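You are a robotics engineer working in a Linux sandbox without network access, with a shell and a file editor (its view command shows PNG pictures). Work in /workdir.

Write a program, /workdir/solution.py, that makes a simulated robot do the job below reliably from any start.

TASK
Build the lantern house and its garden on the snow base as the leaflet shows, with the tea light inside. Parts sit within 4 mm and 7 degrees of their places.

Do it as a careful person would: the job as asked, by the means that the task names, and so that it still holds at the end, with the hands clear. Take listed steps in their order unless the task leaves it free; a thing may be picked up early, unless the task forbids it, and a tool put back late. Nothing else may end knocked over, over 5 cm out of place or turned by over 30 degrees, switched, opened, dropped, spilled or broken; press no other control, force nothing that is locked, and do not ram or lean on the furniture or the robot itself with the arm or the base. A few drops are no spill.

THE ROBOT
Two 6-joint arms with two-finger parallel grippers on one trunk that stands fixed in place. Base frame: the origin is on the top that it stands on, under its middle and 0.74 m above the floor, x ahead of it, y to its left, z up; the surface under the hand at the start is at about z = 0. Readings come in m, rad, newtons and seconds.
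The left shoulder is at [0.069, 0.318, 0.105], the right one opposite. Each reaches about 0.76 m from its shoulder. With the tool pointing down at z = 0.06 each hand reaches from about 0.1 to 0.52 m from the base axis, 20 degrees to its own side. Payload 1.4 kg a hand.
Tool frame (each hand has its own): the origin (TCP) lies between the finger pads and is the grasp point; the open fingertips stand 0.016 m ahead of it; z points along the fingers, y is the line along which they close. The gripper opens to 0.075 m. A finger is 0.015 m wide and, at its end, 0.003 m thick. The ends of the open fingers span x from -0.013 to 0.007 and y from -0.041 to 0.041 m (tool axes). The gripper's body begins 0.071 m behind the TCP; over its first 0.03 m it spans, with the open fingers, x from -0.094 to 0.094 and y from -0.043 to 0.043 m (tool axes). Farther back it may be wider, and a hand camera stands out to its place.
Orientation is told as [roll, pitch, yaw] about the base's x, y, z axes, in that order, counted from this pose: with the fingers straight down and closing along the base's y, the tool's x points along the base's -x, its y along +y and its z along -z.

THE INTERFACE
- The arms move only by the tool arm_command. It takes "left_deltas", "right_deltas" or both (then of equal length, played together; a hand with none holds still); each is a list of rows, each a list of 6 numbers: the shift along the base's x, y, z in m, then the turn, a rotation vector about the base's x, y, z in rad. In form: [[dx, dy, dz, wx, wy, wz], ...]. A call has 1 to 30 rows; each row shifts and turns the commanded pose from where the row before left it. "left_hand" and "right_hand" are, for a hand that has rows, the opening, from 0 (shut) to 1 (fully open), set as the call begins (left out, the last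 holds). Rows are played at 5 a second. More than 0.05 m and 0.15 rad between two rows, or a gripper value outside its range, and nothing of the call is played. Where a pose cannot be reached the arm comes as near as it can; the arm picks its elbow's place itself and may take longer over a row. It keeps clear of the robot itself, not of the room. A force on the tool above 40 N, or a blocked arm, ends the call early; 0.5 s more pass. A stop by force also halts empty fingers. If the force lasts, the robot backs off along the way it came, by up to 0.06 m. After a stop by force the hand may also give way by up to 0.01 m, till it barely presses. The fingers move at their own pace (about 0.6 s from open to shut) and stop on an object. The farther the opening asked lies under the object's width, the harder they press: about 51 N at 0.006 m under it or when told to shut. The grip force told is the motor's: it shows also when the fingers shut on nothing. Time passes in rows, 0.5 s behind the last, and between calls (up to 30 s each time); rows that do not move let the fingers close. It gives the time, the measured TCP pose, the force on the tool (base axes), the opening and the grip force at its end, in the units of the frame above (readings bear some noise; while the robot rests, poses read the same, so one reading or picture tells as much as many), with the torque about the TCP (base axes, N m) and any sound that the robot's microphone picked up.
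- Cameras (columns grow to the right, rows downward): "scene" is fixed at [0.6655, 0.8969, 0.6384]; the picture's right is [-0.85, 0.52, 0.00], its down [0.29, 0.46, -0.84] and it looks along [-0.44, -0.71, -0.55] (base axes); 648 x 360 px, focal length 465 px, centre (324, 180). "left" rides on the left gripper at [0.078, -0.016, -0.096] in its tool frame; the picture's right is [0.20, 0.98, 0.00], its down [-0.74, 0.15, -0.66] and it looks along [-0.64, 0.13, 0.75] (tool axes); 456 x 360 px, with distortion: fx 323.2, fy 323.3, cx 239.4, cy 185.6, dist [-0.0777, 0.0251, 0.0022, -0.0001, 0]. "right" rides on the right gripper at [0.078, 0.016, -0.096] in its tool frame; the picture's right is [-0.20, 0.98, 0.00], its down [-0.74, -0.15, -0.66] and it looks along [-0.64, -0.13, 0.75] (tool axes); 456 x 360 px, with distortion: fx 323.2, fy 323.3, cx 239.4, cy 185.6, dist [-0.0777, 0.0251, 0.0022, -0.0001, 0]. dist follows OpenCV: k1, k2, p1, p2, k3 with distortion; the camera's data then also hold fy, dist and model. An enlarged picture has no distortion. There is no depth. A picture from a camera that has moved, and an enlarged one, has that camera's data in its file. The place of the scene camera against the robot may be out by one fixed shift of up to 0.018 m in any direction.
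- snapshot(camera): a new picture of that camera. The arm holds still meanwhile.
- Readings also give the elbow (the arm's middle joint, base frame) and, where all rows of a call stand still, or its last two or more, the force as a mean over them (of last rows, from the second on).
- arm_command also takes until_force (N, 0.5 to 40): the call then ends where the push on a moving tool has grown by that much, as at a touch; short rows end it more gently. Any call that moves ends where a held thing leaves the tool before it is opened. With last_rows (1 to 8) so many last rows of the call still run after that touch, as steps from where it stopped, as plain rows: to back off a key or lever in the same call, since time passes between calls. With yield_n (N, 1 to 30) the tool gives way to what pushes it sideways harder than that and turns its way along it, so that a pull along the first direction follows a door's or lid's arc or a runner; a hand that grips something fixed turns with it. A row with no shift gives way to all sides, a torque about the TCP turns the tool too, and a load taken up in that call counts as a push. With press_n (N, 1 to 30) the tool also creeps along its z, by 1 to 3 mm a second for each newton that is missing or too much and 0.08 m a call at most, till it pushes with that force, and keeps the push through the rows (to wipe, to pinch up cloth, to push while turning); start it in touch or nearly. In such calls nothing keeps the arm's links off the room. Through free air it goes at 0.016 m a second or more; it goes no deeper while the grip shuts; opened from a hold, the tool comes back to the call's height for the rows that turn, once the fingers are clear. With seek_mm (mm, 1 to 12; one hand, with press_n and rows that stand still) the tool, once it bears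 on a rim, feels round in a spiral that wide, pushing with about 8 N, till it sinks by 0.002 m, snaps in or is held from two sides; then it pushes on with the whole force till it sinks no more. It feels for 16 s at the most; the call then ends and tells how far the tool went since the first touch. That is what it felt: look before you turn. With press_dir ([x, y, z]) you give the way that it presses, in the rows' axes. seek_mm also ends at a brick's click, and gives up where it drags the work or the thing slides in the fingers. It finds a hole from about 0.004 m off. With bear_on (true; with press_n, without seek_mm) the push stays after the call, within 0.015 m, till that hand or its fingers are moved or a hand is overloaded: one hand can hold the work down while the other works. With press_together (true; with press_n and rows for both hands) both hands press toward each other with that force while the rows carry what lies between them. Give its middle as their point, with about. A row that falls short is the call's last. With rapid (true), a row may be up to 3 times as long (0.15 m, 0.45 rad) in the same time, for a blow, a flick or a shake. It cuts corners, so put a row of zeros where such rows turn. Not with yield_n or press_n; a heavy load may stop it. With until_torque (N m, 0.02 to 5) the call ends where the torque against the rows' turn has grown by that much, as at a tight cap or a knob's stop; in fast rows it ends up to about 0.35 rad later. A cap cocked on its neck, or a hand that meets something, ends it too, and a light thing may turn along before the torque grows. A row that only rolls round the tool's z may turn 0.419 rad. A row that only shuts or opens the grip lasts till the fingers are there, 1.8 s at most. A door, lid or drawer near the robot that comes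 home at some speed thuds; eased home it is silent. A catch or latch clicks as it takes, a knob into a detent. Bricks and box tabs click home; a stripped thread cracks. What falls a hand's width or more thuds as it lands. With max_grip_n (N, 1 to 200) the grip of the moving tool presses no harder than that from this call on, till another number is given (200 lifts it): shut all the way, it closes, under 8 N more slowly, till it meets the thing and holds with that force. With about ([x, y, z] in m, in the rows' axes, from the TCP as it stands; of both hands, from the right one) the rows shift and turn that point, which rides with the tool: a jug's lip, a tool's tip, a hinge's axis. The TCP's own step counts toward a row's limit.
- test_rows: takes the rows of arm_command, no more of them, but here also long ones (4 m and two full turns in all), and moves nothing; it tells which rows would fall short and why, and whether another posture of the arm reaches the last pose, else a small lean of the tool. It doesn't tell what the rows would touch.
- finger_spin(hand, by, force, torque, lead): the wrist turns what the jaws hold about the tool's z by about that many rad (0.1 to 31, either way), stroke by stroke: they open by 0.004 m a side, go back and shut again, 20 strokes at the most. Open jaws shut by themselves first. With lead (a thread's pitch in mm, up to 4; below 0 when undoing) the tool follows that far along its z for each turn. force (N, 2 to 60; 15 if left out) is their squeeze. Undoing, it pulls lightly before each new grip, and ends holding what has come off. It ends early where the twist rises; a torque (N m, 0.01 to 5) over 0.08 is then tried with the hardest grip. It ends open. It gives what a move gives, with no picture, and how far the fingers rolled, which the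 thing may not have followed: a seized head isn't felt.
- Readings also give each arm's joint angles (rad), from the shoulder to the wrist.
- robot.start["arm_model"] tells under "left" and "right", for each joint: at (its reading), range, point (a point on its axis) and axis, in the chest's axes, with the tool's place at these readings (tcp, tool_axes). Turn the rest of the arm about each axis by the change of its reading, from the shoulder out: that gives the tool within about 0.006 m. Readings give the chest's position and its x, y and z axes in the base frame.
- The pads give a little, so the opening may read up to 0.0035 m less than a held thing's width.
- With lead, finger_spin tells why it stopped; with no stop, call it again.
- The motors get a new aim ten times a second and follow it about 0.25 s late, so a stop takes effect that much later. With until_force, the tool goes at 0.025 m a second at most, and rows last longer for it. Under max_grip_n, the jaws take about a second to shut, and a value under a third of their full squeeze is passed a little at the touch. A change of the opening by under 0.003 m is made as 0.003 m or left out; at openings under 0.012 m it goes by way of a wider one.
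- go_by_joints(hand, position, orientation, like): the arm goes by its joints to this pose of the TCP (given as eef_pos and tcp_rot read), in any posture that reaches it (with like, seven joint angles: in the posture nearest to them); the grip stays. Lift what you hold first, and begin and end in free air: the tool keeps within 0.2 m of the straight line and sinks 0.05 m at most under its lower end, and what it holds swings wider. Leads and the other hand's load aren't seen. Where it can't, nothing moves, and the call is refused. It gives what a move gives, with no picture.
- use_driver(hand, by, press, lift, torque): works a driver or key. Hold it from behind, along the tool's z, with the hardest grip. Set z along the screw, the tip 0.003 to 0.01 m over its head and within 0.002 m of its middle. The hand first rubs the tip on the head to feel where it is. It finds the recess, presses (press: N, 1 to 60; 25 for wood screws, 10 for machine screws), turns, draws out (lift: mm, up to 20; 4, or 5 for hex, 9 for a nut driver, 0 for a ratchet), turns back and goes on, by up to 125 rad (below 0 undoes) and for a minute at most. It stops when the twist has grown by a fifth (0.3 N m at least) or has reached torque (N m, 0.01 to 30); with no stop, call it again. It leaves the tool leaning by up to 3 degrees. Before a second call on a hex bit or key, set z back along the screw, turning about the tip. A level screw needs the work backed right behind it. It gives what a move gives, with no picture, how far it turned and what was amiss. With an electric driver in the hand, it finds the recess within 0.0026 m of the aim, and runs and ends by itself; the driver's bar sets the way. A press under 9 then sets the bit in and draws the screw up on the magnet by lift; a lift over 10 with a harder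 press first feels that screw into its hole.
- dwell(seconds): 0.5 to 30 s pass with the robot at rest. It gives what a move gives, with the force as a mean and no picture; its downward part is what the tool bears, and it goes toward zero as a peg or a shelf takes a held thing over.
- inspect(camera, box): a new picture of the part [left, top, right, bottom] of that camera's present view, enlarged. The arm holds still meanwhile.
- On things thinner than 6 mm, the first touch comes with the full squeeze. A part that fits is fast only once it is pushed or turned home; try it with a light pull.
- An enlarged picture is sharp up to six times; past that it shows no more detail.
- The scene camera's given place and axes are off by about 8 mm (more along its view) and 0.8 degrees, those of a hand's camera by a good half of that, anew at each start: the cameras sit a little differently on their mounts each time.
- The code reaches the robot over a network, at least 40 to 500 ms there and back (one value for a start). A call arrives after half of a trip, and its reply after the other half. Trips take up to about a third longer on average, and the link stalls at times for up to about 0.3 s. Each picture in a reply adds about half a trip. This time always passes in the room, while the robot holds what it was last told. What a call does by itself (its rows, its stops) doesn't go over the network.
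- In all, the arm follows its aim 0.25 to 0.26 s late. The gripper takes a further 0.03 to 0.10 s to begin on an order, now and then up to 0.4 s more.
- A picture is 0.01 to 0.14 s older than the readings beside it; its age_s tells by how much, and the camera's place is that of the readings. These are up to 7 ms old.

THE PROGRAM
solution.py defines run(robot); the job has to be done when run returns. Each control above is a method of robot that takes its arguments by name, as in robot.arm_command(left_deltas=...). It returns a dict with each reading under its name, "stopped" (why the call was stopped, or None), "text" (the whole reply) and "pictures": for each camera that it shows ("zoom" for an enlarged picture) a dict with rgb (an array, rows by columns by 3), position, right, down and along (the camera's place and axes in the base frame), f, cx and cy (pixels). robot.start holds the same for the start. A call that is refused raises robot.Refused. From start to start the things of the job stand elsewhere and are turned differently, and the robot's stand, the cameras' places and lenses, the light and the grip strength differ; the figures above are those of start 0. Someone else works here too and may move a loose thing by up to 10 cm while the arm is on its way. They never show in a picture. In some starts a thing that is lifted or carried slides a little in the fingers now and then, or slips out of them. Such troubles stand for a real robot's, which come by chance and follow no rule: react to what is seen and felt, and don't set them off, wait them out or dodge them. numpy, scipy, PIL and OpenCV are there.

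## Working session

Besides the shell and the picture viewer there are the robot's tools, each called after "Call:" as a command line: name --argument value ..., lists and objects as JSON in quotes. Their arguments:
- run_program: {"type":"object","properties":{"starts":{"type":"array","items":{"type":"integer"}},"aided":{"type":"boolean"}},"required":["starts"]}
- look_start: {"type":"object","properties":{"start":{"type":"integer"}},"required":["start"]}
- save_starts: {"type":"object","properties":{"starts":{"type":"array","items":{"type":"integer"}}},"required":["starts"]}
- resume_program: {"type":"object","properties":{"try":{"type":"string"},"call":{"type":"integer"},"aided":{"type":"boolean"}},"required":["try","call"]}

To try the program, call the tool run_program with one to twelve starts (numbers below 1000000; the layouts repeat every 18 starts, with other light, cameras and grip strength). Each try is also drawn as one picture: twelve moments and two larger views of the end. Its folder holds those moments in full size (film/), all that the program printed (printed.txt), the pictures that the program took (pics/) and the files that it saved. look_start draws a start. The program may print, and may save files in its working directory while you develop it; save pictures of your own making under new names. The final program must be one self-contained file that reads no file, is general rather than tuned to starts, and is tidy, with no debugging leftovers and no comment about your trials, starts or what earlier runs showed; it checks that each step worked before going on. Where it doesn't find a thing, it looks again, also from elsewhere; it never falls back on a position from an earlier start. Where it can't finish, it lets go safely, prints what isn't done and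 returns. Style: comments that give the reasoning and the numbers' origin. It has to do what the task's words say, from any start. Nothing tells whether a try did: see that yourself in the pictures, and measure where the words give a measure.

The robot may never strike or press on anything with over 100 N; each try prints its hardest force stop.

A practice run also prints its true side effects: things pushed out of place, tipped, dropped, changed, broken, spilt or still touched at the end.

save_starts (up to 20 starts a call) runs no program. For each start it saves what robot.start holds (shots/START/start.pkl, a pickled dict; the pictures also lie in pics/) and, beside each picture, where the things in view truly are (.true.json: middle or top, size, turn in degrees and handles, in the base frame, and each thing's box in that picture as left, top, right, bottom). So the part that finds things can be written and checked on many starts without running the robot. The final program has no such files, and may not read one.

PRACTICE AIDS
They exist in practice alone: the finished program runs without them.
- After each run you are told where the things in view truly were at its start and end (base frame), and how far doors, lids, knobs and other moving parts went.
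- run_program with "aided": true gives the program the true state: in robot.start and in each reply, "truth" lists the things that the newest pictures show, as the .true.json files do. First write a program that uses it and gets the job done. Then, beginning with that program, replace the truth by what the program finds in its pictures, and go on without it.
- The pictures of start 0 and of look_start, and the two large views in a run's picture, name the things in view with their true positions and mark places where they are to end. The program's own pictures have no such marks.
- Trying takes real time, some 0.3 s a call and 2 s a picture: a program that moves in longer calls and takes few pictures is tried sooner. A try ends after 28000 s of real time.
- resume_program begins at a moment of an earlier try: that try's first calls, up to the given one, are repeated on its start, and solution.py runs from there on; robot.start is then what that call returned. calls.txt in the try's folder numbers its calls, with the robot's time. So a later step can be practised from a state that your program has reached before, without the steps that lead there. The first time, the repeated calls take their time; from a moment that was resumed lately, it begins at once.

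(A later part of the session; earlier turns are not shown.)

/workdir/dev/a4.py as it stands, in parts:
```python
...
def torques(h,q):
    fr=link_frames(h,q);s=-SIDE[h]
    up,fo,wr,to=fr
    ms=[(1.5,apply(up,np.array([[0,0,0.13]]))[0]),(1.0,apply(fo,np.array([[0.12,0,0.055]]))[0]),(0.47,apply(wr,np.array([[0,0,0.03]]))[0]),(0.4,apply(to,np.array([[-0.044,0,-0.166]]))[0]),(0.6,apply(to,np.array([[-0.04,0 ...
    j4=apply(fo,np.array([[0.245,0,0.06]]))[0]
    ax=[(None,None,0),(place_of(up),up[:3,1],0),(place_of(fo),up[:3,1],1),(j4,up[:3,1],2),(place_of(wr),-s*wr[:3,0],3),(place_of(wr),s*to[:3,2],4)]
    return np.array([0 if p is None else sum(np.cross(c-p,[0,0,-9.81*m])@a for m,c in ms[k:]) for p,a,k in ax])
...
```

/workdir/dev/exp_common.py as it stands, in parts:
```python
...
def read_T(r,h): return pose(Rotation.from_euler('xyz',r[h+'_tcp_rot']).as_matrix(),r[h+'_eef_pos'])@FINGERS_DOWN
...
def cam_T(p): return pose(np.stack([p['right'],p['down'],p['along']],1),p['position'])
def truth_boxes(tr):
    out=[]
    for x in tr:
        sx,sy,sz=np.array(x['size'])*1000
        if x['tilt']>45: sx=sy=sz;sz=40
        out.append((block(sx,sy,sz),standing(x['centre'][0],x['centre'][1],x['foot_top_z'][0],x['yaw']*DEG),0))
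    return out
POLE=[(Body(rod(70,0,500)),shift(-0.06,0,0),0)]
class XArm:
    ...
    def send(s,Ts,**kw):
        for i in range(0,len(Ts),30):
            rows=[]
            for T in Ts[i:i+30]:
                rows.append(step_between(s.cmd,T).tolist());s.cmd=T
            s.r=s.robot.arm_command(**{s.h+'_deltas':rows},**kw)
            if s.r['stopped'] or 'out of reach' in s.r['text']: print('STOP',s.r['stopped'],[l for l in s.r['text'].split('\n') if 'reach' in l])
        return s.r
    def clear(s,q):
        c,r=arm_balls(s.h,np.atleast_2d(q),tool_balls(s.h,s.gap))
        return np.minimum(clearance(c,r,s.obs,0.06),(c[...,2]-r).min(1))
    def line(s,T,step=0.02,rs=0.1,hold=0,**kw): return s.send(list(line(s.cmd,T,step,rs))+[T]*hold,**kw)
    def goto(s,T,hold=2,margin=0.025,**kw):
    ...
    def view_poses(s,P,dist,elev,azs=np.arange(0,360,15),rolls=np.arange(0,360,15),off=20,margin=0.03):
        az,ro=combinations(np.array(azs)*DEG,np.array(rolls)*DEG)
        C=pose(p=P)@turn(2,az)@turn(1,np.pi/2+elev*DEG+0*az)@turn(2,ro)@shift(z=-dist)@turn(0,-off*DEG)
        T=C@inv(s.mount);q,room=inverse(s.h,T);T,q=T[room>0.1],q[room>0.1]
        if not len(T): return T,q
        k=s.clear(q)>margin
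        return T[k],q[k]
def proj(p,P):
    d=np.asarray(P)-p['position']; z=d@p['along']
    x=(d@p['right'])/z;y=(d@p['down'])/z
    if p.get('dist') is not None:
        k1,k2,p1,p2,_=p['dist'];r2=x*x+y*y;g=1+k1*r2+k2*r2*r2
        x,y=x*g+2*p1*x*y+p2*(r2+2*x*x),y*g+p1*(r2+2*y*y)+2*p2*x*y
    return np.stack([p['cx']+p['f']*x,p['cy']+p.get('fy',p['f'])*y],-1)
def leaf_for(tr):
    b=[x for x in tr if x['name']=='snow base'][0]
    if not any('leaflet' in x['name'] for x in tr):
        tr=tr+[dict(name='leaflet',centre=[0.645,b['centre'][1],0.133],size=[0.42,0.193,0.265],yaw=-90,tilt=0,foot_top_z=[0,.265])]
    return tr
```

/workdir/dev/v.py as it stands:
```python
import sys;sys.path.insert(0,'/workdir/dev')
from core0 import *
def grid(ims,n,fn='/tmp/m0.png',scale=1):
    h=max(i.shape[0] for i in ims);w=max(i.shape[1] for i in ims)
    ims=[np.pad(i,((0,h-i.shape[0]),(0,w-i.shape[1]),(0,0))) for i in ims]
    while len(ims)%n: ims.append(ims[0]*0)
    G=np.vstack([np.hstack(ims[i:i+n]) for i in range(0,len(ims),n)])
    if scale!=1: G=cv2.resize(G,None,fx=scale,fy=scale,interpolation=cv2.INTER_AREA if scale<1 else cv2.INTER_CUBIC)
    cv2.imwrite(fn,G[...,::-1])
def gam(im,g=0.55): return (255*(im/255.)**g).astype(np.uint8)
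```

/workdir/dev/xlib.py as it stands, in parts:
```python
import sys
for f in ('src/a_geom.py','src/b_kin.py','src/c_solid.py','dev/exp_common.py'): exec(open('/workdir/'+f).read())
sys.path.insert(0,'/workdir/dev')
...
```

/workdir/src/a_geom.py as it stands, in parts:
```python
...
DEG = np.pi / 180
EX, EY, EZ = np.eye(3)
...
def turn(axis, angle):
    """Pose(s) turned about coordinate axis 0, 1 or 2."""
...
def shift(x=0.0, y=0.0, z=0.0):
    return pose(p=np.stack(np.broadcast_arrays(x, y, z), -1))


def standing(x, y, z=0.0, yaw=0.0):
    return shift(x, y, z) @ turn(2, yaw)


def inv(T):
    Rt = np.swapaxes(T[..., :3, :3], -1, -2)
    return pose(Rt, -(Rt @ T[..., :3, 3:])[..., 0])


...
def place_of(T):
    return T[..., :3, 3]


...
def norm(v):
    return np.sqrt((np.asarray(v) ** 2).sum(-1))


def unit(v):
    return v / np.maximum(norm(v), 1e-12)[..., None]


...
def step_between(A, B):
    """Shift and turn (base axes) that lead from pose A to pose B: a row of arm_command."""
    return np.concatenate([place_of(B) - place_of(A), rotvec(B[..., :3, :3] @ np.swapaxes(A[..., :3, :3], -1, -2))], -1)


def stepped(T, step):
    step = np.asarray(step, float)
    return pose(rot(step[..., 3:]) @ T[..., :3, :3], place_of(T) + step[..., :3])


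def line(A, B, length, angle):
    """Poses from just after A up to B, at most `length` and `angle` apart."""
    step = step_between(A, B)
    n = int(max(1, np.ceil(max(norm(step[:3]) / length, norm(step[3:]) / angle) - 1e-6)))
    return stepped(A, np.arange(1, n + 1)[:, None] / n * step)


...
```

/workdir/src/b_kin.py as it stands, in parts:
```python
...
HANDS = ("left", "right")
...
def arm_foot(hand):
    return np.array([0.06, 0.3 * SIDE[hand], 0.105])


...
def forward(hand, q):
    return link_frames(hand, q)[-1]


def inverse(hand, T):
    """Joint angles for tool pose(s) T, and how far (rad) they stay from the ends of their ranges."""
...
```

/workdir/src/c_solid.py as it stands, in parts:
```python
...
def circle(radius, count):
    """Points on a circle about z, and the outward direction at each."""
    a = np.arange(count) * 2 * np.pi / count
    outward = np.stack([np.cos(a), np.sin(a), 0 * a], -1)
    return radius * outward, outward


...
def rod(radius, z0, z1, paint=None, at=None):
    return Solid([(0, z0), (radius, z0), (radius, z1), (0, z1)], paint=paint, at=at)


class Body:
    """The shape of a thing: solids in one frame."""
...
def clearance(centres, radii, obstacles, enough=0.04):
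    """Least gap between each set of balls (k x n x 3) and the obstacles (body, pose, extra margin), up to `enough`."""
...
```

```bash
cd /workdir/dev; cat > a5.py <<'E'
from xlib import *
from scipy.optimize import least_squares
exec(open('a4.py').read().split('for h in HANDS')[0].split('B,out')[1].split('\n',1)[1])
B,out=pickle.load(open('/tmp/006_start15.pkl','rb'))
for h in HANDS:
    O=[o for o in out if o['h']==h];prev=None
    for o in O:o['Tr']=read_T(o['r'],h)
    M0=np.array([inv(o['Tr'])@cam_T(o['p']) for o in O if o['kind']=='small']);M0=stepped(M0[0],np.median(step_between(M0[0],M0),0));print(M0)
    for o in O:
        o['Tp']=cam_T(o['p'])@inv(M0);o['q']=inverse(h,o['Tp'])[0];o['tau']=torques(h,o['q']);o['qc']=inverse(h,o['cmd'])[0]
        o['dir']=np.clip((o['qc']-o['q'])/0.005,-1,1)
    big=[o for o in O if o['kind']=='big' and o['n']>250]
    def model(x,o):
        dq=x[:6]+x[15:21]*o['tau']+x[21:27]*o['dir']+x[27:33]*np.tanh(o['tau']/0.05)
        return forward(h,o['q']+dq)@M0@stepped(np.eye(4),x[6:12]), B@standing(x[12],x[13],0,x[14])
    def err(x,o):
        C,Bb=model(x,o);Tm=inv(C)@Bb
        return step_between(inv(Bb)@C@shift(z=0.2),inv(o['Tcb'])@shift(z=0.2))*[1e3,1e3,1e3,57.3,57.3,57.3]
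    for name,use in [('off',[]),('sag',[0]),('sag+dir',[0,1])]:
        pri=np.r_[[0.05]*6,[0.004]*3,[0.02]*3,0.0005,0.0005,0.005,[0.02 if 0 in use else 1e-7]*6,[0.01 if 1 in use else 1e-7]*6,[0.01 if 2 in use else 1e-7]*6]
        f=lambda y:np.r_[np.concatenate([err(y*pri,o)/[.3,.3,.3,.15,.15,.15] for o in big]),y]
        x=least_squares(f,np.zeros(33),max_nfev=8).x*pri
        E=np.array([err(x,o) for o in big])
        print(h,name,'rms',E.std(0).round(2),'\n   off',(x[:6]*57.3).round(2),'mount',(x[6:9]*1e3).round(1),(x[9:12]*57.3).round(2),'\n   sag',(x[15:21]*57.3).round(2),'dir',(x[21:27]*57.3).round(2))
    S=[o for o in O if o['k']==16];o0=S[0]
    for o in S:
        print(((o['qc']-o0['qc'])*1e3).round(0),((o['q']-o0['q'])*1e3).round(1),((o['q']-o['qc'])*1e3).round(0),(step_between(o['Tr'],o['Tp'])[:3]*1e3).round(1),(err(x,o)-err(x,o0))[:3].round(2))
E
python3 a5.py
```

```text
[[ 0.2027 -0.7382 -0.6433  0.0785]
 [ 0.9793  0.1527  0.1332 -0.0165]
 [ 0.     -0.657   0.7538 -0.0962]
 [ 0.      0.      0.      1.    ]]
left off rms [0.9  0.72 0.81 0.18 0.19 0.19] 
   off [-1.08 -0.03  0.49  0.51 -1.6  -0.86] mount [-0.4  1.2  2.9] [-0.03  0.17  0.39] 
   sag [-0.  0.  0.  0. -0. -0.] dir [-0.  0. -0. -0.  0.  0.]
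left sag rms [0.69 0.64 0.79 0.21 0.17 0.19] 
   off [-1.06 -0.61 -2.31  0.52 -1.56 -0.9 ] mount [-0.5  1.2  3.1] [0.02 0.18 0.41] 
   sag [-0.    0.1   0.56  0.27  0.27  0.04] dir [-0.  0. -0.  0.  0. -0.]
left sag+dir rms [0.53 0.55 0.76 0.21 0.15 0.19] 
   off [-0.94 -0.29 -3.51  0.52 -1.51 -0.85] mount [-0.5  1.2  3. ] [-0.02  0.17  0.39] 
   sag [ 0.    0.08  0.78  0.11  0.23 -0.05] dir [-0.16  0.09 -0.07  0.04  0.02  0.05]
[0. 0. 0. 0. 0. 0.] [0. 0. 0. 0. 0. 0.] [ 3.  5. -6.  0.  9. -5.] [0.5 0.4 0.2] [0. 0. 0.]
[-1.  4. -4.  1. -0. -1.] [-0.3  2.  -2.5 -0.5  0.1  0.9] [ 4.  3. -5. -1. 10. -3.] [ 0.3 -0.1  0.1] [-0.39  0.44  0.21]
[-2.  8. -7.  1. -0. -3.] [-0.2  3.3 -5.   0.5  0.   1.3] [ 5.  1. -4. -0. 10. -1.] [ 0.2 -0.1  0.1] [-0.66  0.57  0.56]
[ -3.  11. -11.   2.  -1.  -4.] [ -2.8   8.1 -10.9   2.1  -0.3  -0.3] [ 4.  2. -6.  0. 10. -1.] [ 0.5  0.1 -0. ] [-0.33  0.07  0.33]
[-2.  8. -7.  1. -0. -3.] [ -2.8   8.1 -10.8   2.   -0.3  -0.3] [  3.   6. -10.   1.  10.  -3.] [ 0.5  0.1 -0. ] [-0.08 -0.05  0.14]
[-1.  4. -4.  1. -0. -1.] [-2.7  7.7 -9.4  2.2 -0.4  0.1] [  2.   9. -12.   2.   9.  -3.] [ 0.5  0.2 -0. ] [-0.01 -0.3   0.14]
[0. 0. 0. 0. 0. 0.] [-0.3  6.1 -9.   2.2 -0.2  2.6] [  3.  11. -15.   2.   9.  -2.] [0.5 0.3 0.2] [-0.81  0.27  0.01]
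[ 1. -4.  4. -1.  0.  1.] [-0.2  1.9 -5.4  2.8 -0.   2.6] [  2.  11. -15.   4.   9.  -3.] [ 0.1  0.2 -0. ] [-0.53  0.63  0.02]
[-2. -4.  4.  2. -0. -3.] [-1.7  1.  -5.4  4.2  0.   2.5] [  4.  11. -16.   3.  10.   0.] [ 0.1  0.2 -0. ] [-0.33  0.96  0.01]
[-6. -5.  5.  4. -1. -7.] [-4.7  0.8 -1.8  4.1 -0.1 -0. ] [  4.  11. -12.   1.  10.   2.] [ 0.4  0.3 -0.1] [0.02 0.06 0.23]
[ -9.  -5.   5.   6.  -2. -11.] [-7.5  0.3 -1.3  5.6  0.3 -2.4] [  5.  11. -12.  -0.  11.   4.] [0.3 0.3 0.1] [-0.16  0.28  0.26]
[-6. -5.  5.  4. -1. -7.] [-5.4  0.7 -1.   4.   0.1 -1.1] [  4.  11. -12.   0.  11.   1.] [ 0.5  0.3 -0.3] [-0.62  0.12  0.36]
[-2. -4.  4.  2. -0. -3.] [-5.3  0.3 -0.7  4.1  0.1 -1. ] [  0.  10. -11.   3.  10.  -3.] [ 0.5  0.3 -0.3] [-0.19 -0.23  0.33]
[ 1. -4.  4. -1.  0.  1.] [-2.5  0.3 -1.3  4.4 -0.   1.9] [ -1.   9. -11.   5.   9.  -4.] [ 0.4 -0.   0.2] [-0.89  0.19  0.13]
[ 5. -3.  3. -3.  1.  5.] [-1.4  0.2 -1.6  4.8 -0.1  3.5] [ -3.   9. -11.   8.   9.  -7.] [ 0.4 -0.   0.3] [-0.6   0.41 -0.04]
[ 5. -2. -2.  1.  1.  5.] [ 1.1  0.9 -1.8  4.4 -0.3  5.9] [-0.  8. -6.  3.  8. -4.] [0.5 0.1 0.1] [-0.7  -0.08  0.31]
[ 5. -1. -7.  5.  1.  5.] [ 0.4  0.1 -3.6  6.6 -0.6  5.4] [-1.  7. -3.  1.  8. -5.] [ 0.3  0.2 -0.1] [-0.38  0.2   0.47]
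[  5.  -1. -12.   9.   1.   5.] [  0.6   0.7 -11.6   7.9  -0.5   5.4] [-1.  7. -6. -1.  8. -5.] [0.4 0.3 0.2] [-0.63  0.76  0.13]
[ 5. -1. -7.  5.  1.  5.] [  0.2   0.4 -10.9   7.5  -0.5   5.4] [ -1.   7. -10.   2.   8.  -5.] [0.3 0.3 0.1] [-0.52  0.55  0.24]
[ 5. -2. -2.  1.  1.  5.] [ 0.5  0.  -7.6  8.3 -0.4  5.5] [ -1.   8. -12.   7.   8.  -5.] [ 0.3  0.  -0. ] [-0.38  0.4  -0.04]
[ 5. -3.  3. -3.  1.  5.] [ 0.8  1.1 -2.5  6.2 -0.5  5.7] [ -1.  10. -12.   9.   8.  -4.] [0.4 0.3 0.1] [-0.58  0.08  0.11]
[ 5. -4.  8. -7.  1.  5.] [ 0.5 -0.8  3.6  3.6 -0.6  5.7] [ -1.   8. -11.  11.   8.  -4.] [0.4 0.1 0. ] [-0.46 -0.28  0.16]
[-13.  -7.  10.   4.  -2. -15.] [-11.7  -3.6   6.6   4.8  -0.9  -7.7] [  4.   8. -10.   1.  11.   2.] [0.5 0.2 0.2] [-0.6  -0.81  0.19]
[ 5. -4.  8. -7.  1.  5.] [ 0.4 -3.6  6.6  1.3 -1.1  6. ] [-1.  6. -8.  8.  8. -4.] [ 0.4 -0.   0.2] [-0.72  0.22  0.23]
[  5.   5. -42.  34.   1.   5.] [  0.1  -0.9 -37.4  31.   -1.2   5.7] [-1. -1. -2. -3.  7. -4.] [0.4 0.1 0.1] [-1.54  0.49  0.74]
[ 5. -4.  8. -7.  1.  5.] [ 4.3 -2.5  8.5 -3.5 -0.8 10.5] [ 3.  7. -6.  4.  8.  0.] [ 0. -0.  0.] [-1.33  1.03  0.33]
[[-0.2035 -0.7384 -0.6428  0.0783]
 [ 0.9791 -0.1535 -0.1337  0.0163]
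 [-0.     -0.6567  0.7543 -0.0964]
 [ 0.      0.      0.      1.    ]]
right off rms [0.64 0.75 0.79 0.23 0.15 0.13] 
   off [ 1.66 -0.31  0.51 -3.66  0.68 -0.62] mount [ 2.7 -1.6 -7.6] [ 0.42 -0.1  -0.95] 
   sag [ 0.  0. -0. -0.  0. -0.] dir [-0. -0.  0. -0.  0. -0.]
right sag rms [0.59 0.83 0.73 0.27 0.12 0.13] 
   off [ 1.68 -1.17  0.53 -3.8   0.69 -0.55] mount [ 2.6 -0.9 -8.2] [ 0.38 -0.09 -0.92] 
   sag [-0.    0.08  0.11 -0.27 -0.12 -0.03] dir [-0. -0.  0.  0.  0. -0.]
right sag+dir rms [0.45 0.64 0.75 0.24 0.12 0.08] 
   off [ 1.7  -1.16  0.79 -3.91  0.76 -0.47] mount [ 2.6 -0.7 -8.8] [ 0.41 -0.06 -0.86] 
   sag [ 0.    0.09  0.06 -0.16  0.06 -0.17] dir [-0.13 -0.05  0.03  0.06  0.08 -0.06]
[0. 0. 0. 0. 0. 0.] [0. 0. 0. 0. 0. 0.] [-3.  1. -1. -4. -8.  3.] [-0.2  0.3  0.1] [0. 0. 0.]
[-3. -0.  0. -2. -0. -4.] [-1.3  0.5 -2.9 -0.6  0.6 -1.4] [-2.  1. -4. -3. -7.  5.] [ 0.   0.  -0.1] [-0.28 -0.41  0.28]
[-5. -0.  0. -5. -0. -7.] [-2.8  1.2 -4.2 -0.4  0.2 -4.3] [-1.  2. -6. -0. -7.  6.] [0.1 0.4 0.1] [-0.13 -0.78  0.22]
[ -8.  -0.   0.  -7.  -0. -11.] [-4.3  1.6 -4.8 -1.   0.2 -7.8] [ 1.  2. -6.  1. -7.  6.] [0.3 0.5 0.2] [ 0.05 -1.04  0.29]
[-5. -0.  0. -5. -0. -7.] [-2.8  1.5 -4.9 -0.4  0.3 -7.5] [-1.  2. -6. -0. -7.  3.] [0.3 0.5 0.2] [ 0.06 -0.71  0.26]
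[-3. -0.  0. -2. -0. -4.] [-1.2  0.6 -4.3  1.4  0.5 -6.7] [-2.  1. -6. -1. -7.  0.] [0.1 0.  0.4] [-0.   -0.33 -0.  ]
[0. 0. 0. 0. 0. 0.] [-0.4  0.6 -4.7  1.9  0.6 -6.2] [-4.  1. -6. -2. -7. -3.] [0.1 0.1 0.5] [-0.1  -0.36 -0.11]
[ 3.  0. -0.  2.  0.  4.] [ 3.7  0.6 -3.4  4.8  0.7 -1.2] [-2.  1. -5. -2. -7. -1.] [-0.   0.1 -0.1] [0.14 0.33 0.33]
[ 3.  4. -6.  4.  0.  4.] [ 3.7  0.6 -3.4  4.8  0.7 -1.2] [-3. -3.  1. -4. -7. -2.] [-0.   0.1 -0.1] [ 0.11  0.24 -0.09]
[  4.   8. -11.   6.   0.   5.] [ 3.8  4.8 -9.1  6.5  0.8 -0.8] [-3. -3.  1. -4. -7. -2.] [ 0.1  0.1 -0.1] [-0.04 -0.   -0.08]
[  4.  12. -17.   8.   0.   5.] [  4.8  10.7 -17.2   9.5   0.8   0.6] [-2. -1. -2. -3. -7. -1.] [-0.3  0.4 -0.2] [0.37 0.11 0.05]
[  4.   8. -11.   6.   0.   5.] [  4.7  10.5 -17.2   9.4   0.9   0.3] [-2.  3. -7. -1. -7. -1.] [-0.2  0.5 -0.1] [0.43 0.09 0.28]
[ 3.  4. -6.  4.  0.  4.] [  3.8  10.2 -16.1   8.9   0.8  -0.1] [ -3.   7. -12.   0.  -7.  -1.] [-0.2  0.4 -0.2] [ 0.27 -0.3   0.41]
[ 3.  0. -0.  2.  0.  4.] [ 3.6  9.3 -8.9  8.4  0.6 -0.5] [ -2.  10. -10.   2.  -7.  -1.] [ 0.2  0.2 -0. ] [ 0.28 -0.22  0.38]
[ 2. -4.  5.  0.  0.  3.] [ 3.3  6.7 -5.6  8.8  0.8 -0.8] [ -2.  11. -12.   4.  -7.  -0.] [0.  0.4 0.1] [ 0.26 -0.44  0.08]
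[ 2. -4.  1.  4.  0.  3.] [ 3.   6.7 -6.   9.6  0.8 -0.8] [-3. 11. -9.  1. -7. -0.] [0.  0.3 0.1] [-0.07 -0.58  0.08]
[ 2. -4. -3.  8.  0.  3.] [ 3.2  6.3 -5.2 11.5  1.  -0.6] [-2. 11. -4. -1. -7. -0.] [-0.1  0.1 -0.1] [-0.28 -0.51  0.14]
[ 2. -4. -7. 12.  0.  3.] [ 4.   6.2 -9.4 18.6  0.9 -0. ] [-2. 11. -4.  2. -7.  0.] [-0.2  0.   0.2] [ 0.02 -0.07  0.01]
[ 2. -4. -3.  8.  0.  3.] [ 4.1  4.4 -8.8 17.7  0.7  0.8] [-1.  9. -8.  5. -7.  1.] [-0.4  0.2 -0.1] [ 0.48 -0.01  0.35]
[ 2. -4.  1.  4.  0.  3.] [ 4.1  4.9 -8.6 17.2  0.7  1. ] [ -1.   9. -11.   8.  -7.   1.] [-0.4  0.3 -0.1] [ 0.63 -0.11  0.27]
[ 2. -4.  5.  0.  0.  3.] [ 4.1  4.9 -8.6 17.3  0.7  0.9] [ -1.   9. -15.  12.  -7.   1.] [-0.3  0.3 -0.1] [ 0.68 -0.19  0.23]
[ 2. -4.  9. -3.  0.  3.] [ 3.5  4.4 -3.4 13.   1.  -0.2] [ -2.   9. -14.  12.  -7.   0.] [0.1 0.1 0. ] [ 0.51 -0.58  0.29]
[  4.  16. -18.   6.   0.   6.] [  5.   14.6 -22.9  15.4   0.7   2.1] [-3. -1. -6.  6. -7. -0.] [0.1 0.2 0. ] [ 0.41 -0.53 -0.21]
[ 2. -4.  9. -3.  0.  3.] [ 4.2  9.5 -2.5 10.4  0.6  1.6] [ -1.  14. -13.  10.  -7.   2.] [-0.1  0.3 -0. ] [ 0.51 -0.36  0.13]
[  2.  -3. -32.  37.   0.   3.] [  3.8   7.9 -36.4  40.6   0.9   0.8] [-2. 11. -6. -0. -7.  1.] [0.  0.1 0.2] [ 0.13 -0.67 -0.08]
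[ 2. -4.  9. -3.  0.  3.] [ 4.4  6.6  0.5 10.6  1.   1.6] [ -1.  11. -10.  10.  -7.   2.] [0.1 0.3 0.1] [ 0.74 -0.29  0.06]
```

```bash
cd /workdir/dev
cat > a6.py <<'E'
from xlib import *
def ray(p,u): return unit(p['along']+p['right']*(u[0]-p['cx'])/p['f']+p['down']*(u[1]-p['cy'])/p['f'])
obs={'base':{1:(376,312),3:(239,288),10:(414,266),8:(385,325),15:(406,268),17:(397,252),6:(290,302)},
'elbow':{1:(563,215),3:(104,200),10:(536,112),8:(577,152),15:(492,197),17:(532,108),9:(479,98)},
'head':{1:(580,103),3:(92,128),10:(538,40),15:(488,160),17:(522,55),9:(471,73),6:(180,286)}}
for k,v in obs.items():
    A=np.zeros((3,3));b=np.zeros(3)
    for s,u in v.items():
        p=pickle.load(open(f'/workdir/shots/{s}/start.pkl','rb'))['pictures']['scene'];d=ray(p,u);M=np.eye(3)-np.outer(d,d);A+=M;b+=M@p['position']
    print(k,np.linalg.solve(A,b))
ims=[]
for s in (1,3,10,13):
    p=pickle.load(open(f'/workdir/shots/{s}/start.pkl','rb'))['pictures']['scene'];im=p['rgb'].copy()
    for c,r in [((-0.045,0,0.02),0.045),((-0.045,0,0.08),0.035),((-0.1,0,0.25),0.02),((-0.17,0,0.5),0.025),((-0.12,0,0.68),0.07),((0.06,0.3,0.03),0.045),((0.06,-0.3,0.03),0.045)]:
        z=(np.array(c)-p['position'])@p['along'];cv2.circle(im,tuple(int(x) for x in proj(p,c)),int(r*p['f']/z),(255,0,0),1)
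    for y in(0.3,-0.3):
        cv2.polylines(im,[np.int32(proj(p,[[0.06+a,y+b,0] for a,b in[(-.036,-.1),(.036,-.1),(.036,.1),(-.036,.1)]]))],1,(255,255,0))
    ims.append(im)
grid(ims,2)
E
python3 a6.py
```

```text
base [ 0.0019  0.0022 -0.0036]
elbow [-0.152  -0.0109  0.5537]
head [-0.1171  0.0046  0.6611]
```

View /tmp/m0.png

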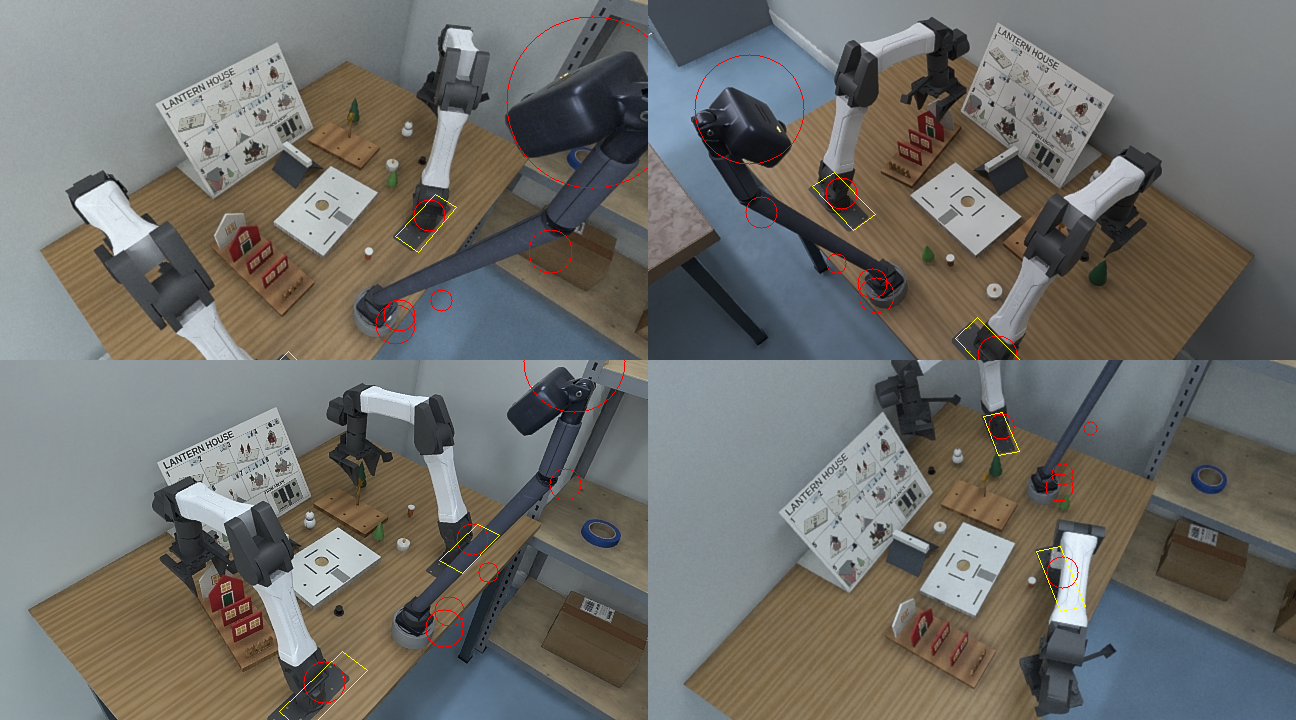

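```bash
cd /workdir
python3 - <<'E'
s=open('dev/exp_common.py').read()
s=s.replace("POLE=[(Body(rod(70,0,500)),shift(-0.06,0,0),0)]","POLE=[(Body(rod(50,0,90)),shift(),0),(Body(rod(45,0,700)),shift(0,0,0.06)@turn(1,-0.29),0)]")
s=s.replace("""[l for l in s.r['text'].split('\\n') if 'reach' in l])""","""[l for l in s.r['text'].split('\\n') if 'reach' in l]);s.cmd=s.T;return None""")
s=s.replace("""        return np.minimum(clearance(c,r,s.obs,0.06),(c[...,2]-r).min(1))""","""        own=(np.hypot(*(c[:,14:,:2]-arm_foot(s.h)[:2]).transpose(2,0,1))-r[14:]-0.07).min(1)
        return np.minimum(np.minimum(clearance(c,r,s.obs,0.06),own),(c[...,2]-r).min(1))""")
open('dev/exp_common.py','w').write(s)
E
cat > dev/e4.py <<'E'
def run(robot):
    tr=leaf_for(robot.start['truth'])
    obs=[(Body(b),T,m) for b,T,m in truth_boxes(tr)]+POLE
    out=[]
    arms={h:XArm(robot,h,obs) for h in HANDS}
    for h,A in arms.items():
        A.line(stepped(A.cmd,[-0.02,0,0.03,0,-0.15,0]),**{h+'_hand':0});A.gap=0.0;A.home=A.cmd
    part=int(robot.start['right_eef_pos'][1]<-0.55)
    cur=None
    names=['battery tea light','orange chimney','tall fir tree','small fir tree','wooden snowman','black top hat'] if part else ['star post','grey roof','red door gable','white back gable','picket fence','side wall']
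    for x in tr:
        if x['name'] not in names: continue
        P=np.array(x['centre']);done=[]
        for elev,dist in[(12,0.17),(35,0.17),(35,0.17),(80,0.19)]:
            dist=dist+max(x['size'])*0.5
            for e in(elev,elev+6,elev+12,elev+20):
                best=None
                for h,A in arms.items():
                    T,q=A.view_poses(P,dist,min(e,90),off=17,margin=0.03)
                    if not len(T):continue
                    C=place_of(T@A.mount);d=unit(C-P)
                    rays=P+np.linspace(0.2,1,12)[None,:,None]*(C-P)[:,None]
                    oth=[o for o,y in zip(obs,tr) if y is not x and 'block' not in y['name']]
                    sc=np.minimum(clearance(rays,np.zeros(12),oth),0.02)*100-0.1*norm(q-inverse(h,A.cmd)[0])-(0.3 if cur and cur!=h else 0)
                    if not part: sc+=np.abs(d@[-np.sin(x['yaw']*DEG),np.cos(x['yaw']*DEG),0])*(1.5 if x['name']!='grey roof' else -1.5)
                    for dd in done: sc-=1.5*(d[:,:2]@dd[:2])
                    i=sc.argmax()
                    if best is None or sc[i]>best[0]:best=(sc[i],h,T[i],d[i])
                if best:break
            if not best: print('none',x['name'],elev);continue
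            _,h,T,d=best;done.append(d)
            if cur and cur!=h: arms[cur].goto(arms[cur].home)
            cur=h;A=arms[h]
            if A.goto(T,hold=2) is None: continue
            p=robot.snapshot(camera=h)['pictures'][h]
            c=proj(p,P);r=max(x['size'])*0.55*p['f']/dist+24
            z=robot.inspect(camera=h,box=[int(max(0,c[0]-r)),int(max(0,c[1]-r)),int(min(456,c[0]+r)),int(min(360,c[1]+r))])['pictures']['zoom']
            out.append(dict(x=x,h=h,p=p,z=z,e=e))
    pickle.dump(out,open('out.pkl','wb'))
E
cat src/a_geom.py src/b_kin.py src/c_solid.py dev/exp_common.py dev/e4.py > solution.py
```

```text
(no output)
```

Call:
run_program --starts '[8,14]' --aided true

```text
start 8: the program ran to its end; ended at 211 s after 85 calls; force stops 0; side effects: none; picture: runs/007_start8/film.png
truly, at the start (base frame, m): snow base middle [0.306, -0.15, 0.01], turned -92.0 degrees; battery tea light middle [0.359, -0.516, 0.019], turned -133.0 degrees; red door gable middle [0.329, 0.096, 0.066], turned -96.0 degrees; white back gable middle [0.384, 0.09, 0.066], turned -96.0 degrees; side wall middle [0.22, 0.109, 0.043], turned -96.0 degrees; side wall middle [0.275, 0.102, 0.043], turned -96.0 degrees; picket fence middle [0.165, 0.115, 0.029], turned -96.0 degrees; grey roof middle [0.475, -0.15, 0.04], turned -85.0 degrees; orange chimney middle [0.444, -0.278, 0.021], turned -137.0 degrees; tall fir tree middle [0.246, -0.431, 0.055], turned -83.0 degrees; small fir tree middle [0.156, -0.112, 0.038], turned -89.0 degrees; wooden snowman middle [0.427, -0.556, 0.038], turned -46.0 degrees; star post middle [0.418, -0.443, 0.063], turned -94.0 degrees; black top hat middle [0.155, -0.222, 0.009], turned -4.0 degrees;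 wall block middle [0.28, 0.102, 0.008], turned -96.0 degrees; garden block middle [0.42, -0.408, 0.008], turned -94.0 degrees
truly, at the end (base frame, m): snow base middle [0.306, -0.15, 0.01], turned -92.0 degrees; battery tea light middle [0.359, -0.516, 0.019], turned -133.0 degrees; red door gable middle [0.329, 0.096, 0.066], turned -96.0 degrees; white back gable middle [0.384, 0.09, 0.066], turned -96.0 degrees; side wall middle [0.22, 0.109, 0.043], turned -96.0 degrees; side wall middle [0.275, 0.102, 0.043], turned -96.0 degrees; picket fence middle [0.165, 0.115, 0.029], turned -96.0 degrees; grey roof middle [0.475, -0.15, 0.04], turned -85.0 degrees; orange chimney middle [0.444, -0.278, 0.021], turned -137.0 degrees; tall fir tree middle [0.246, -0.431, 0.055], turned -83.0 degrees; small fir tree middle [0.156, -0.112, 0.038], turned -89.0 degrees; wooden snowman middle [0.427, -0.556, 0.038], turned -46.0 degrees; black top hat middle [0.155, -0.222, 0.009], turned -4.0 degrees; wall block middle [0.28, 0.102, 0.008], turned -96.0 degrees; garden block middle [0.42, -0.408, 0.008], turned -94.0 degrees; lantern house leaflet middle [0.65, -0.167, 0.133], turned -90.0 degrees
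no path
no path

start 14: the program ran to its end; ended at 208 s after 107 calls; force stops 0; side effects: none; picture: runs/007_start14/film.png
truly, at the start (base frame, m): snow base middle [0.296, -0.161, 0.01], turned -88.0 degrees; battery tea light middle [0.227, -0.366, 0.019], turned 156.0 degrees; red door gable middle [0.419, 0.076, 0.066], turned -82.0 degrees; white back gable middle [0.473, 0.083, 0.066], turned -82.0 degrees; side wall middle [0.31, 0.06, 0.043], turned -82.0 degrees; side wall middle [0.365, 0.068, 0.043], turned -82.0 degrees; picket fence middle [0.256, 0.052, 0.029], turned -82.0 degrees; grey roof middle [0.467, -0.196, 0.04], turned -83.0 degrees; orange chimney middle [0.308, -0.326, 0.021], turned 127.0 degrees; tall fir tree middle [0.547, -0.5, 0.055], turned -92.0 degrees; wooden snowman middle [0.07, -0.483, 0.038], turned 32.0 degrees; star post middle [0.396, -0.458, 0.063], turned -77.0 degrees; black top hat middle [0.17, -0.161, 0.009], turned 142.0 degrees; garden block middle [0.389, -0.424, 0.008], turned -77.0 degrees; wall block middle [0.369, 0.068, 0.008], turned -82.0 degrees; lantern house leaflet middle [0.645, -0.162, 0.133], turned -90.0 degrees
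truly, at the end (base frame, m): snow base middle [0.296, -0.161, 0.01], turned -88.0 degrees; battery tea light middle [0.227, -0.366, 0.019], turned 156.0 degrees; red door gable middle [0.419, 0.076, 0.066], turned -82.0 degrees; white back gable middle [0.473, 0.083, 0.066], turned -82.0 degrees; side wall middle [0.31, 0.06, 0.043], turned -82.0 degrees; side wall middle [0.365, 0.068, 0.043], turned -82.0 degrees; picket fence middle [0.256, 0.052, 0.029], turned -82.0 degrees; grey roof middle [0.467, -0.196, 0.04], turned -83.0 degrees; orange chimney middle [0.308, -0.326, 0.021], turned 127.0 degrees; tall fir tree middle [0.547, -0.5, 0.055], turned -92.0 degrees; small fir tree middle [0.143, -0.369, 0.038], turned 53.0 degrees; wooden snowman middle [0.07, -0.483, 0.038], turned 32.0 degrees; star post middle [0.396, -0.458, 0.063], turned -77.0 degrees; black top hat middle [0.17, -0.161, 0.009], turned 142.0 degrees; garden block middle [0.389, -0.424, 0.008], turned -77.0 degrees; wall block middle [0.369, 0.068, 0.008], turned -82.0 degrees
```

```bash
cd /workdir/dev; python3 - <<'E'
from xlib import *
import glob
for s,fn in((8,'m0'),(14,'m1')):
    o=pickle.load(open(sorted(glob.glob(f'../runs/*_start{s}/out.pkl'))[-1],'rb'))
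    print([(x['x']['name'][-7:],x['e']) for x in o],o[0]['z']['rgb'].shape)
    grid([gam(x['z']['rgb'][:,48:408],0.7) for x in o],6,f'/tmp/{fn}.png',0.75)
E
```

```text
[('a light', 12), ('a light', 35), ('a light', 35), ('a light', 80), ('chimney', 12), ('chimney', 35), ('chimney', 35), ('chimney', 80), ('ir tree', 12), ('ir tree', 35), ('ir tree', 35), ('ir tree', 80), ('ir tree', 35), ('ir tree', 35), ('ir tree', 80), ('snowman', 12), ('snowman', 35), ('snowman', 35), ('snowman', 80), ('top hat', 24), ('top hat', 35), ('top hat', 80)] (360, 456, 3)
[('r gable', 12), ('r gable', 35), ('r gable', 35), ('r gable', 80), ('k gable', 12), ('k gable', 35), ('k gable', 35), ('k gable', 80), ('de wall', 12), ('de wall', 35), ('de wall', 35), ('de wall', 80), ('de wall', 12), ('de wall', 35), ('de wall', 35), ('de wall', 80), ('t fence', 12), ('t fence', 35), ('t fence', 35), ('t fence', 80), ('ey roof', 12), ('ey roof', 35), ('ey roof', 35), ('ey roof', 80), ('ar post', 12), ('ar post', 35), ('ar post', 35), ('ar post', 80)] (360, 456, 3)
```

View /tmp/m0.png

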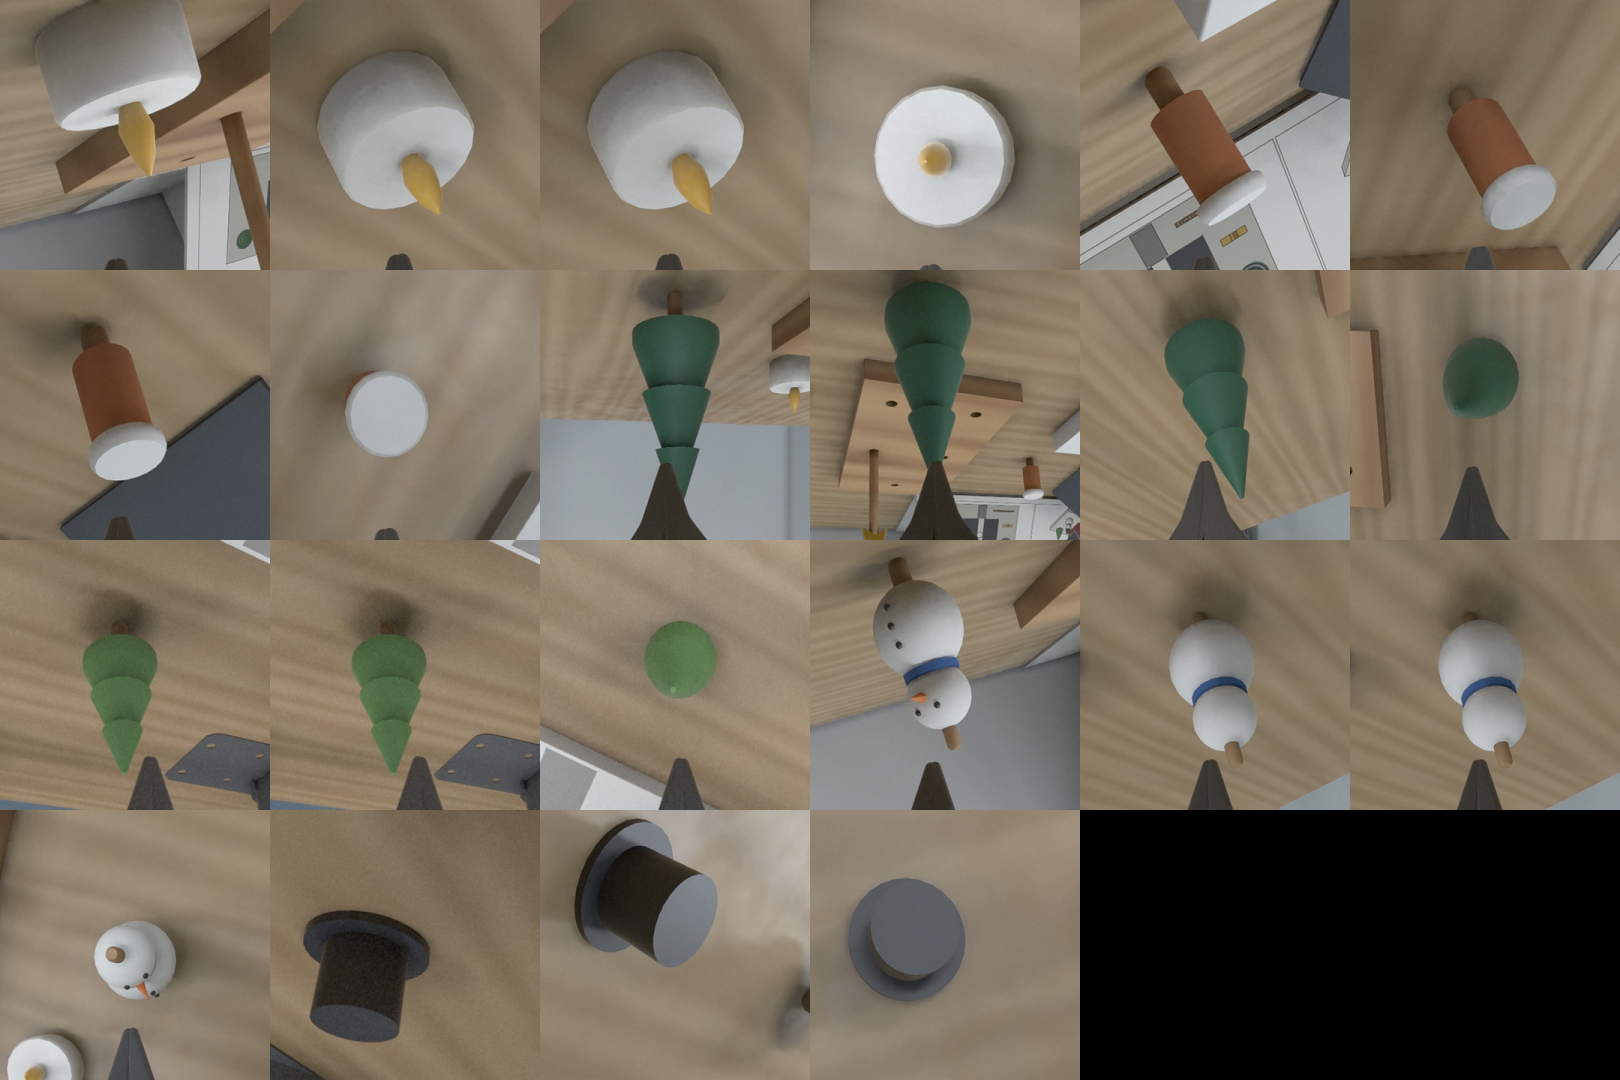

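View /tmp/m1.png

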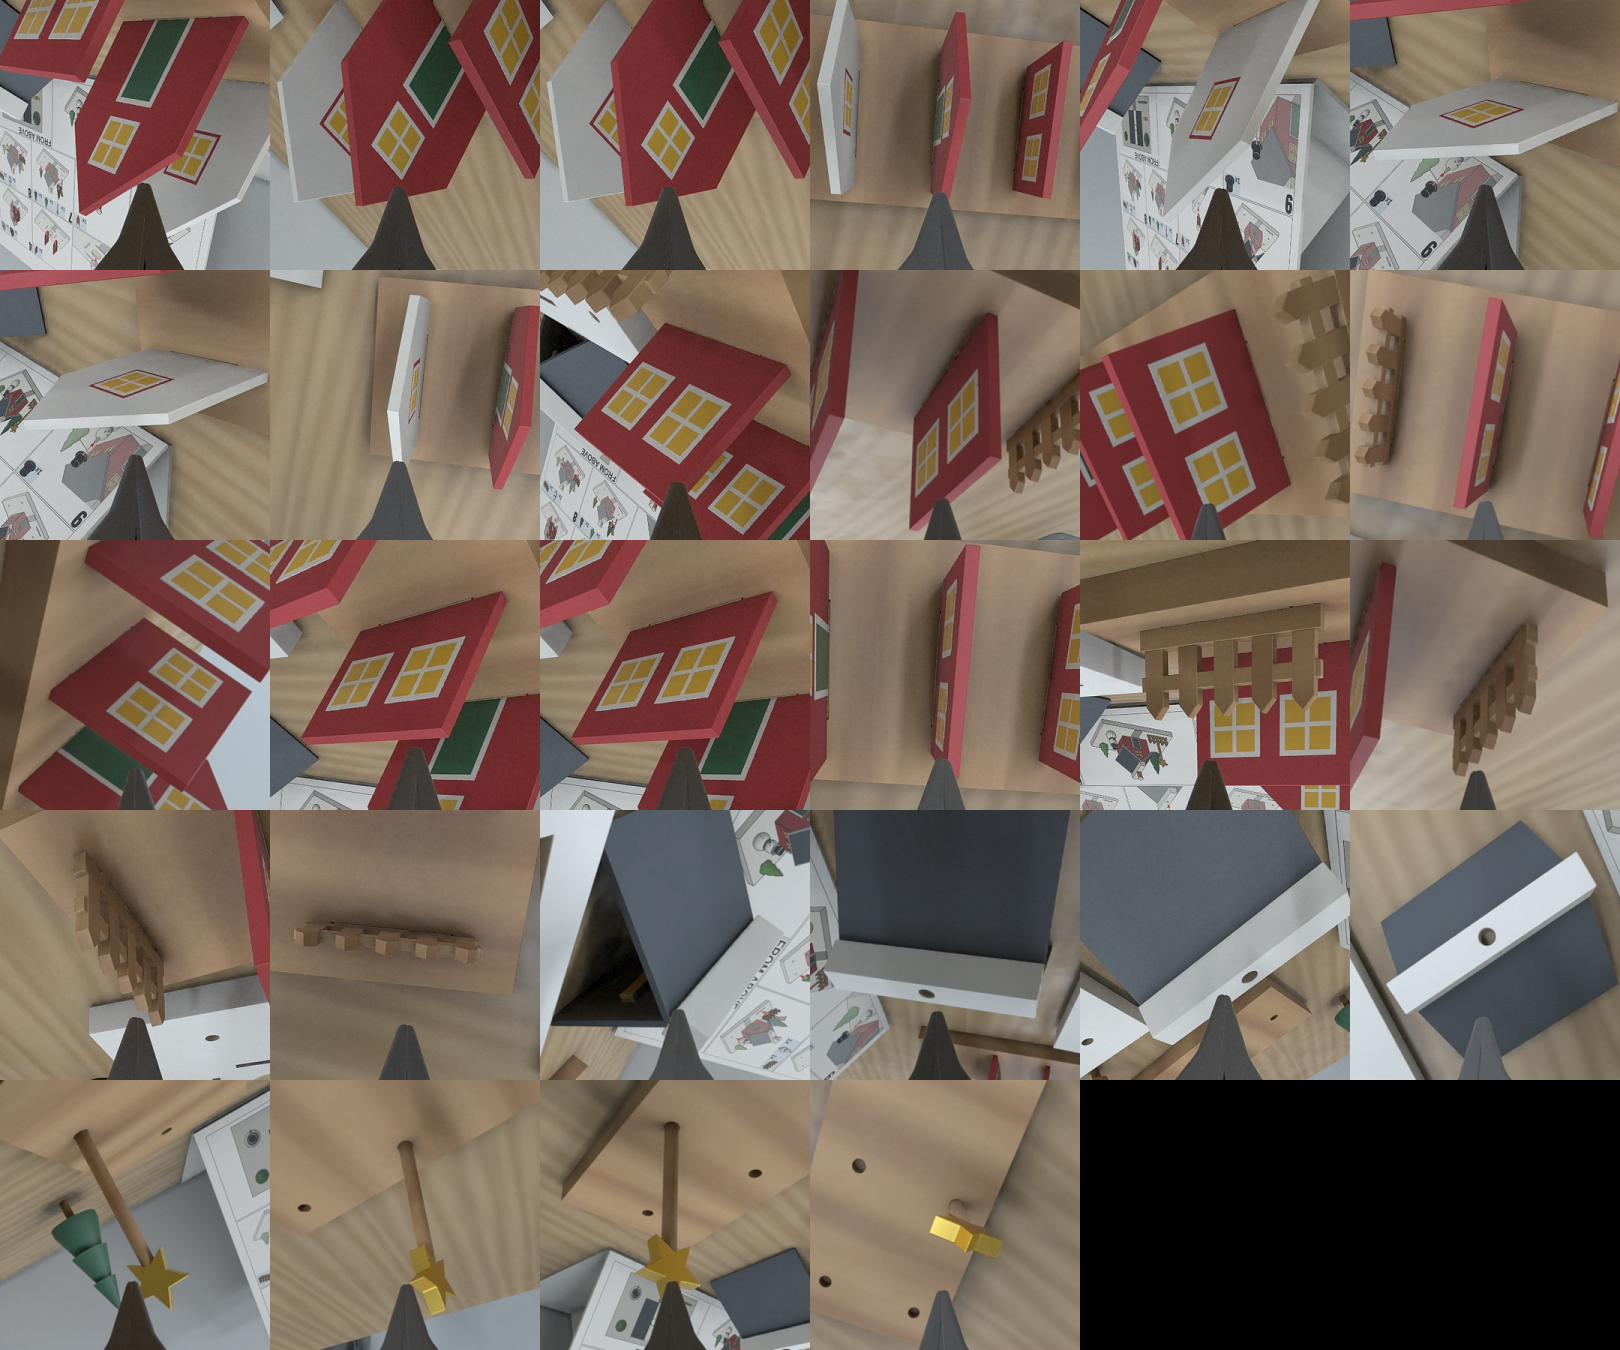

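```bash
cd /workdir/dev; cat > a7.py <<'E'
from xlib import *
def rect_view(o,h,w,res,face=None):
    z=o['z'];x=o['x'];P=np.array(x['centre']);P[2]=0
    d=P-z['position'];d[2]=0;d=unit(d);r=np.cross(d,EZ)
    if face is not None: r=np.array([np.cos(x['yaw']*DEG+face),np.sin(x['yaw']*DEG+face),0])
    u,v=np.meshgrid(np.arange(-w,w,res),np.arange(h,-0.02,-res))
    uv=proj(z,P+u[...,None]*r+v[...,None]*EZ).astype(np.float32)
    return gam(cv2.remap(z['rgb'],uv[...,0],uv[...,1],cv2.INTER_CUBIC),0.7).copy()
a=pickle.load(open('../runs/007_start8/out.pkl','rb'));b=pickle.load(open('../runs/007_start14/out.pkl','rb'))
grid([rect_view(a[0],0.06,0.035,0.00013),rect_view(a[4],0.06,0.035,0.00013),rect_view(a[19],0.04,0.035,0.00013),rect_view(a[8],0.13,0.06,0.00024),rect_view(a[15],0.095,0.05,0.00019),rect_view(a[12],0.095,0.05,0.00019)],3)
grid([rect_view(b[16],0.07,0.06,0.00018,0),rect_view(b[24],0.135,0.06,0.00024,0),gam(cv2.resize(b[20]['z']['rgb'],None,fx=1.5,fy=1.5),0.35)[::-1,::-1],gam(cv2.resize(b[23]['z']['rgb'],None,fx=1.5,fy=1.5),0.7)],2,'/tmp/m1.png')
E
python3 a7.py
```

```text
(no output)
```

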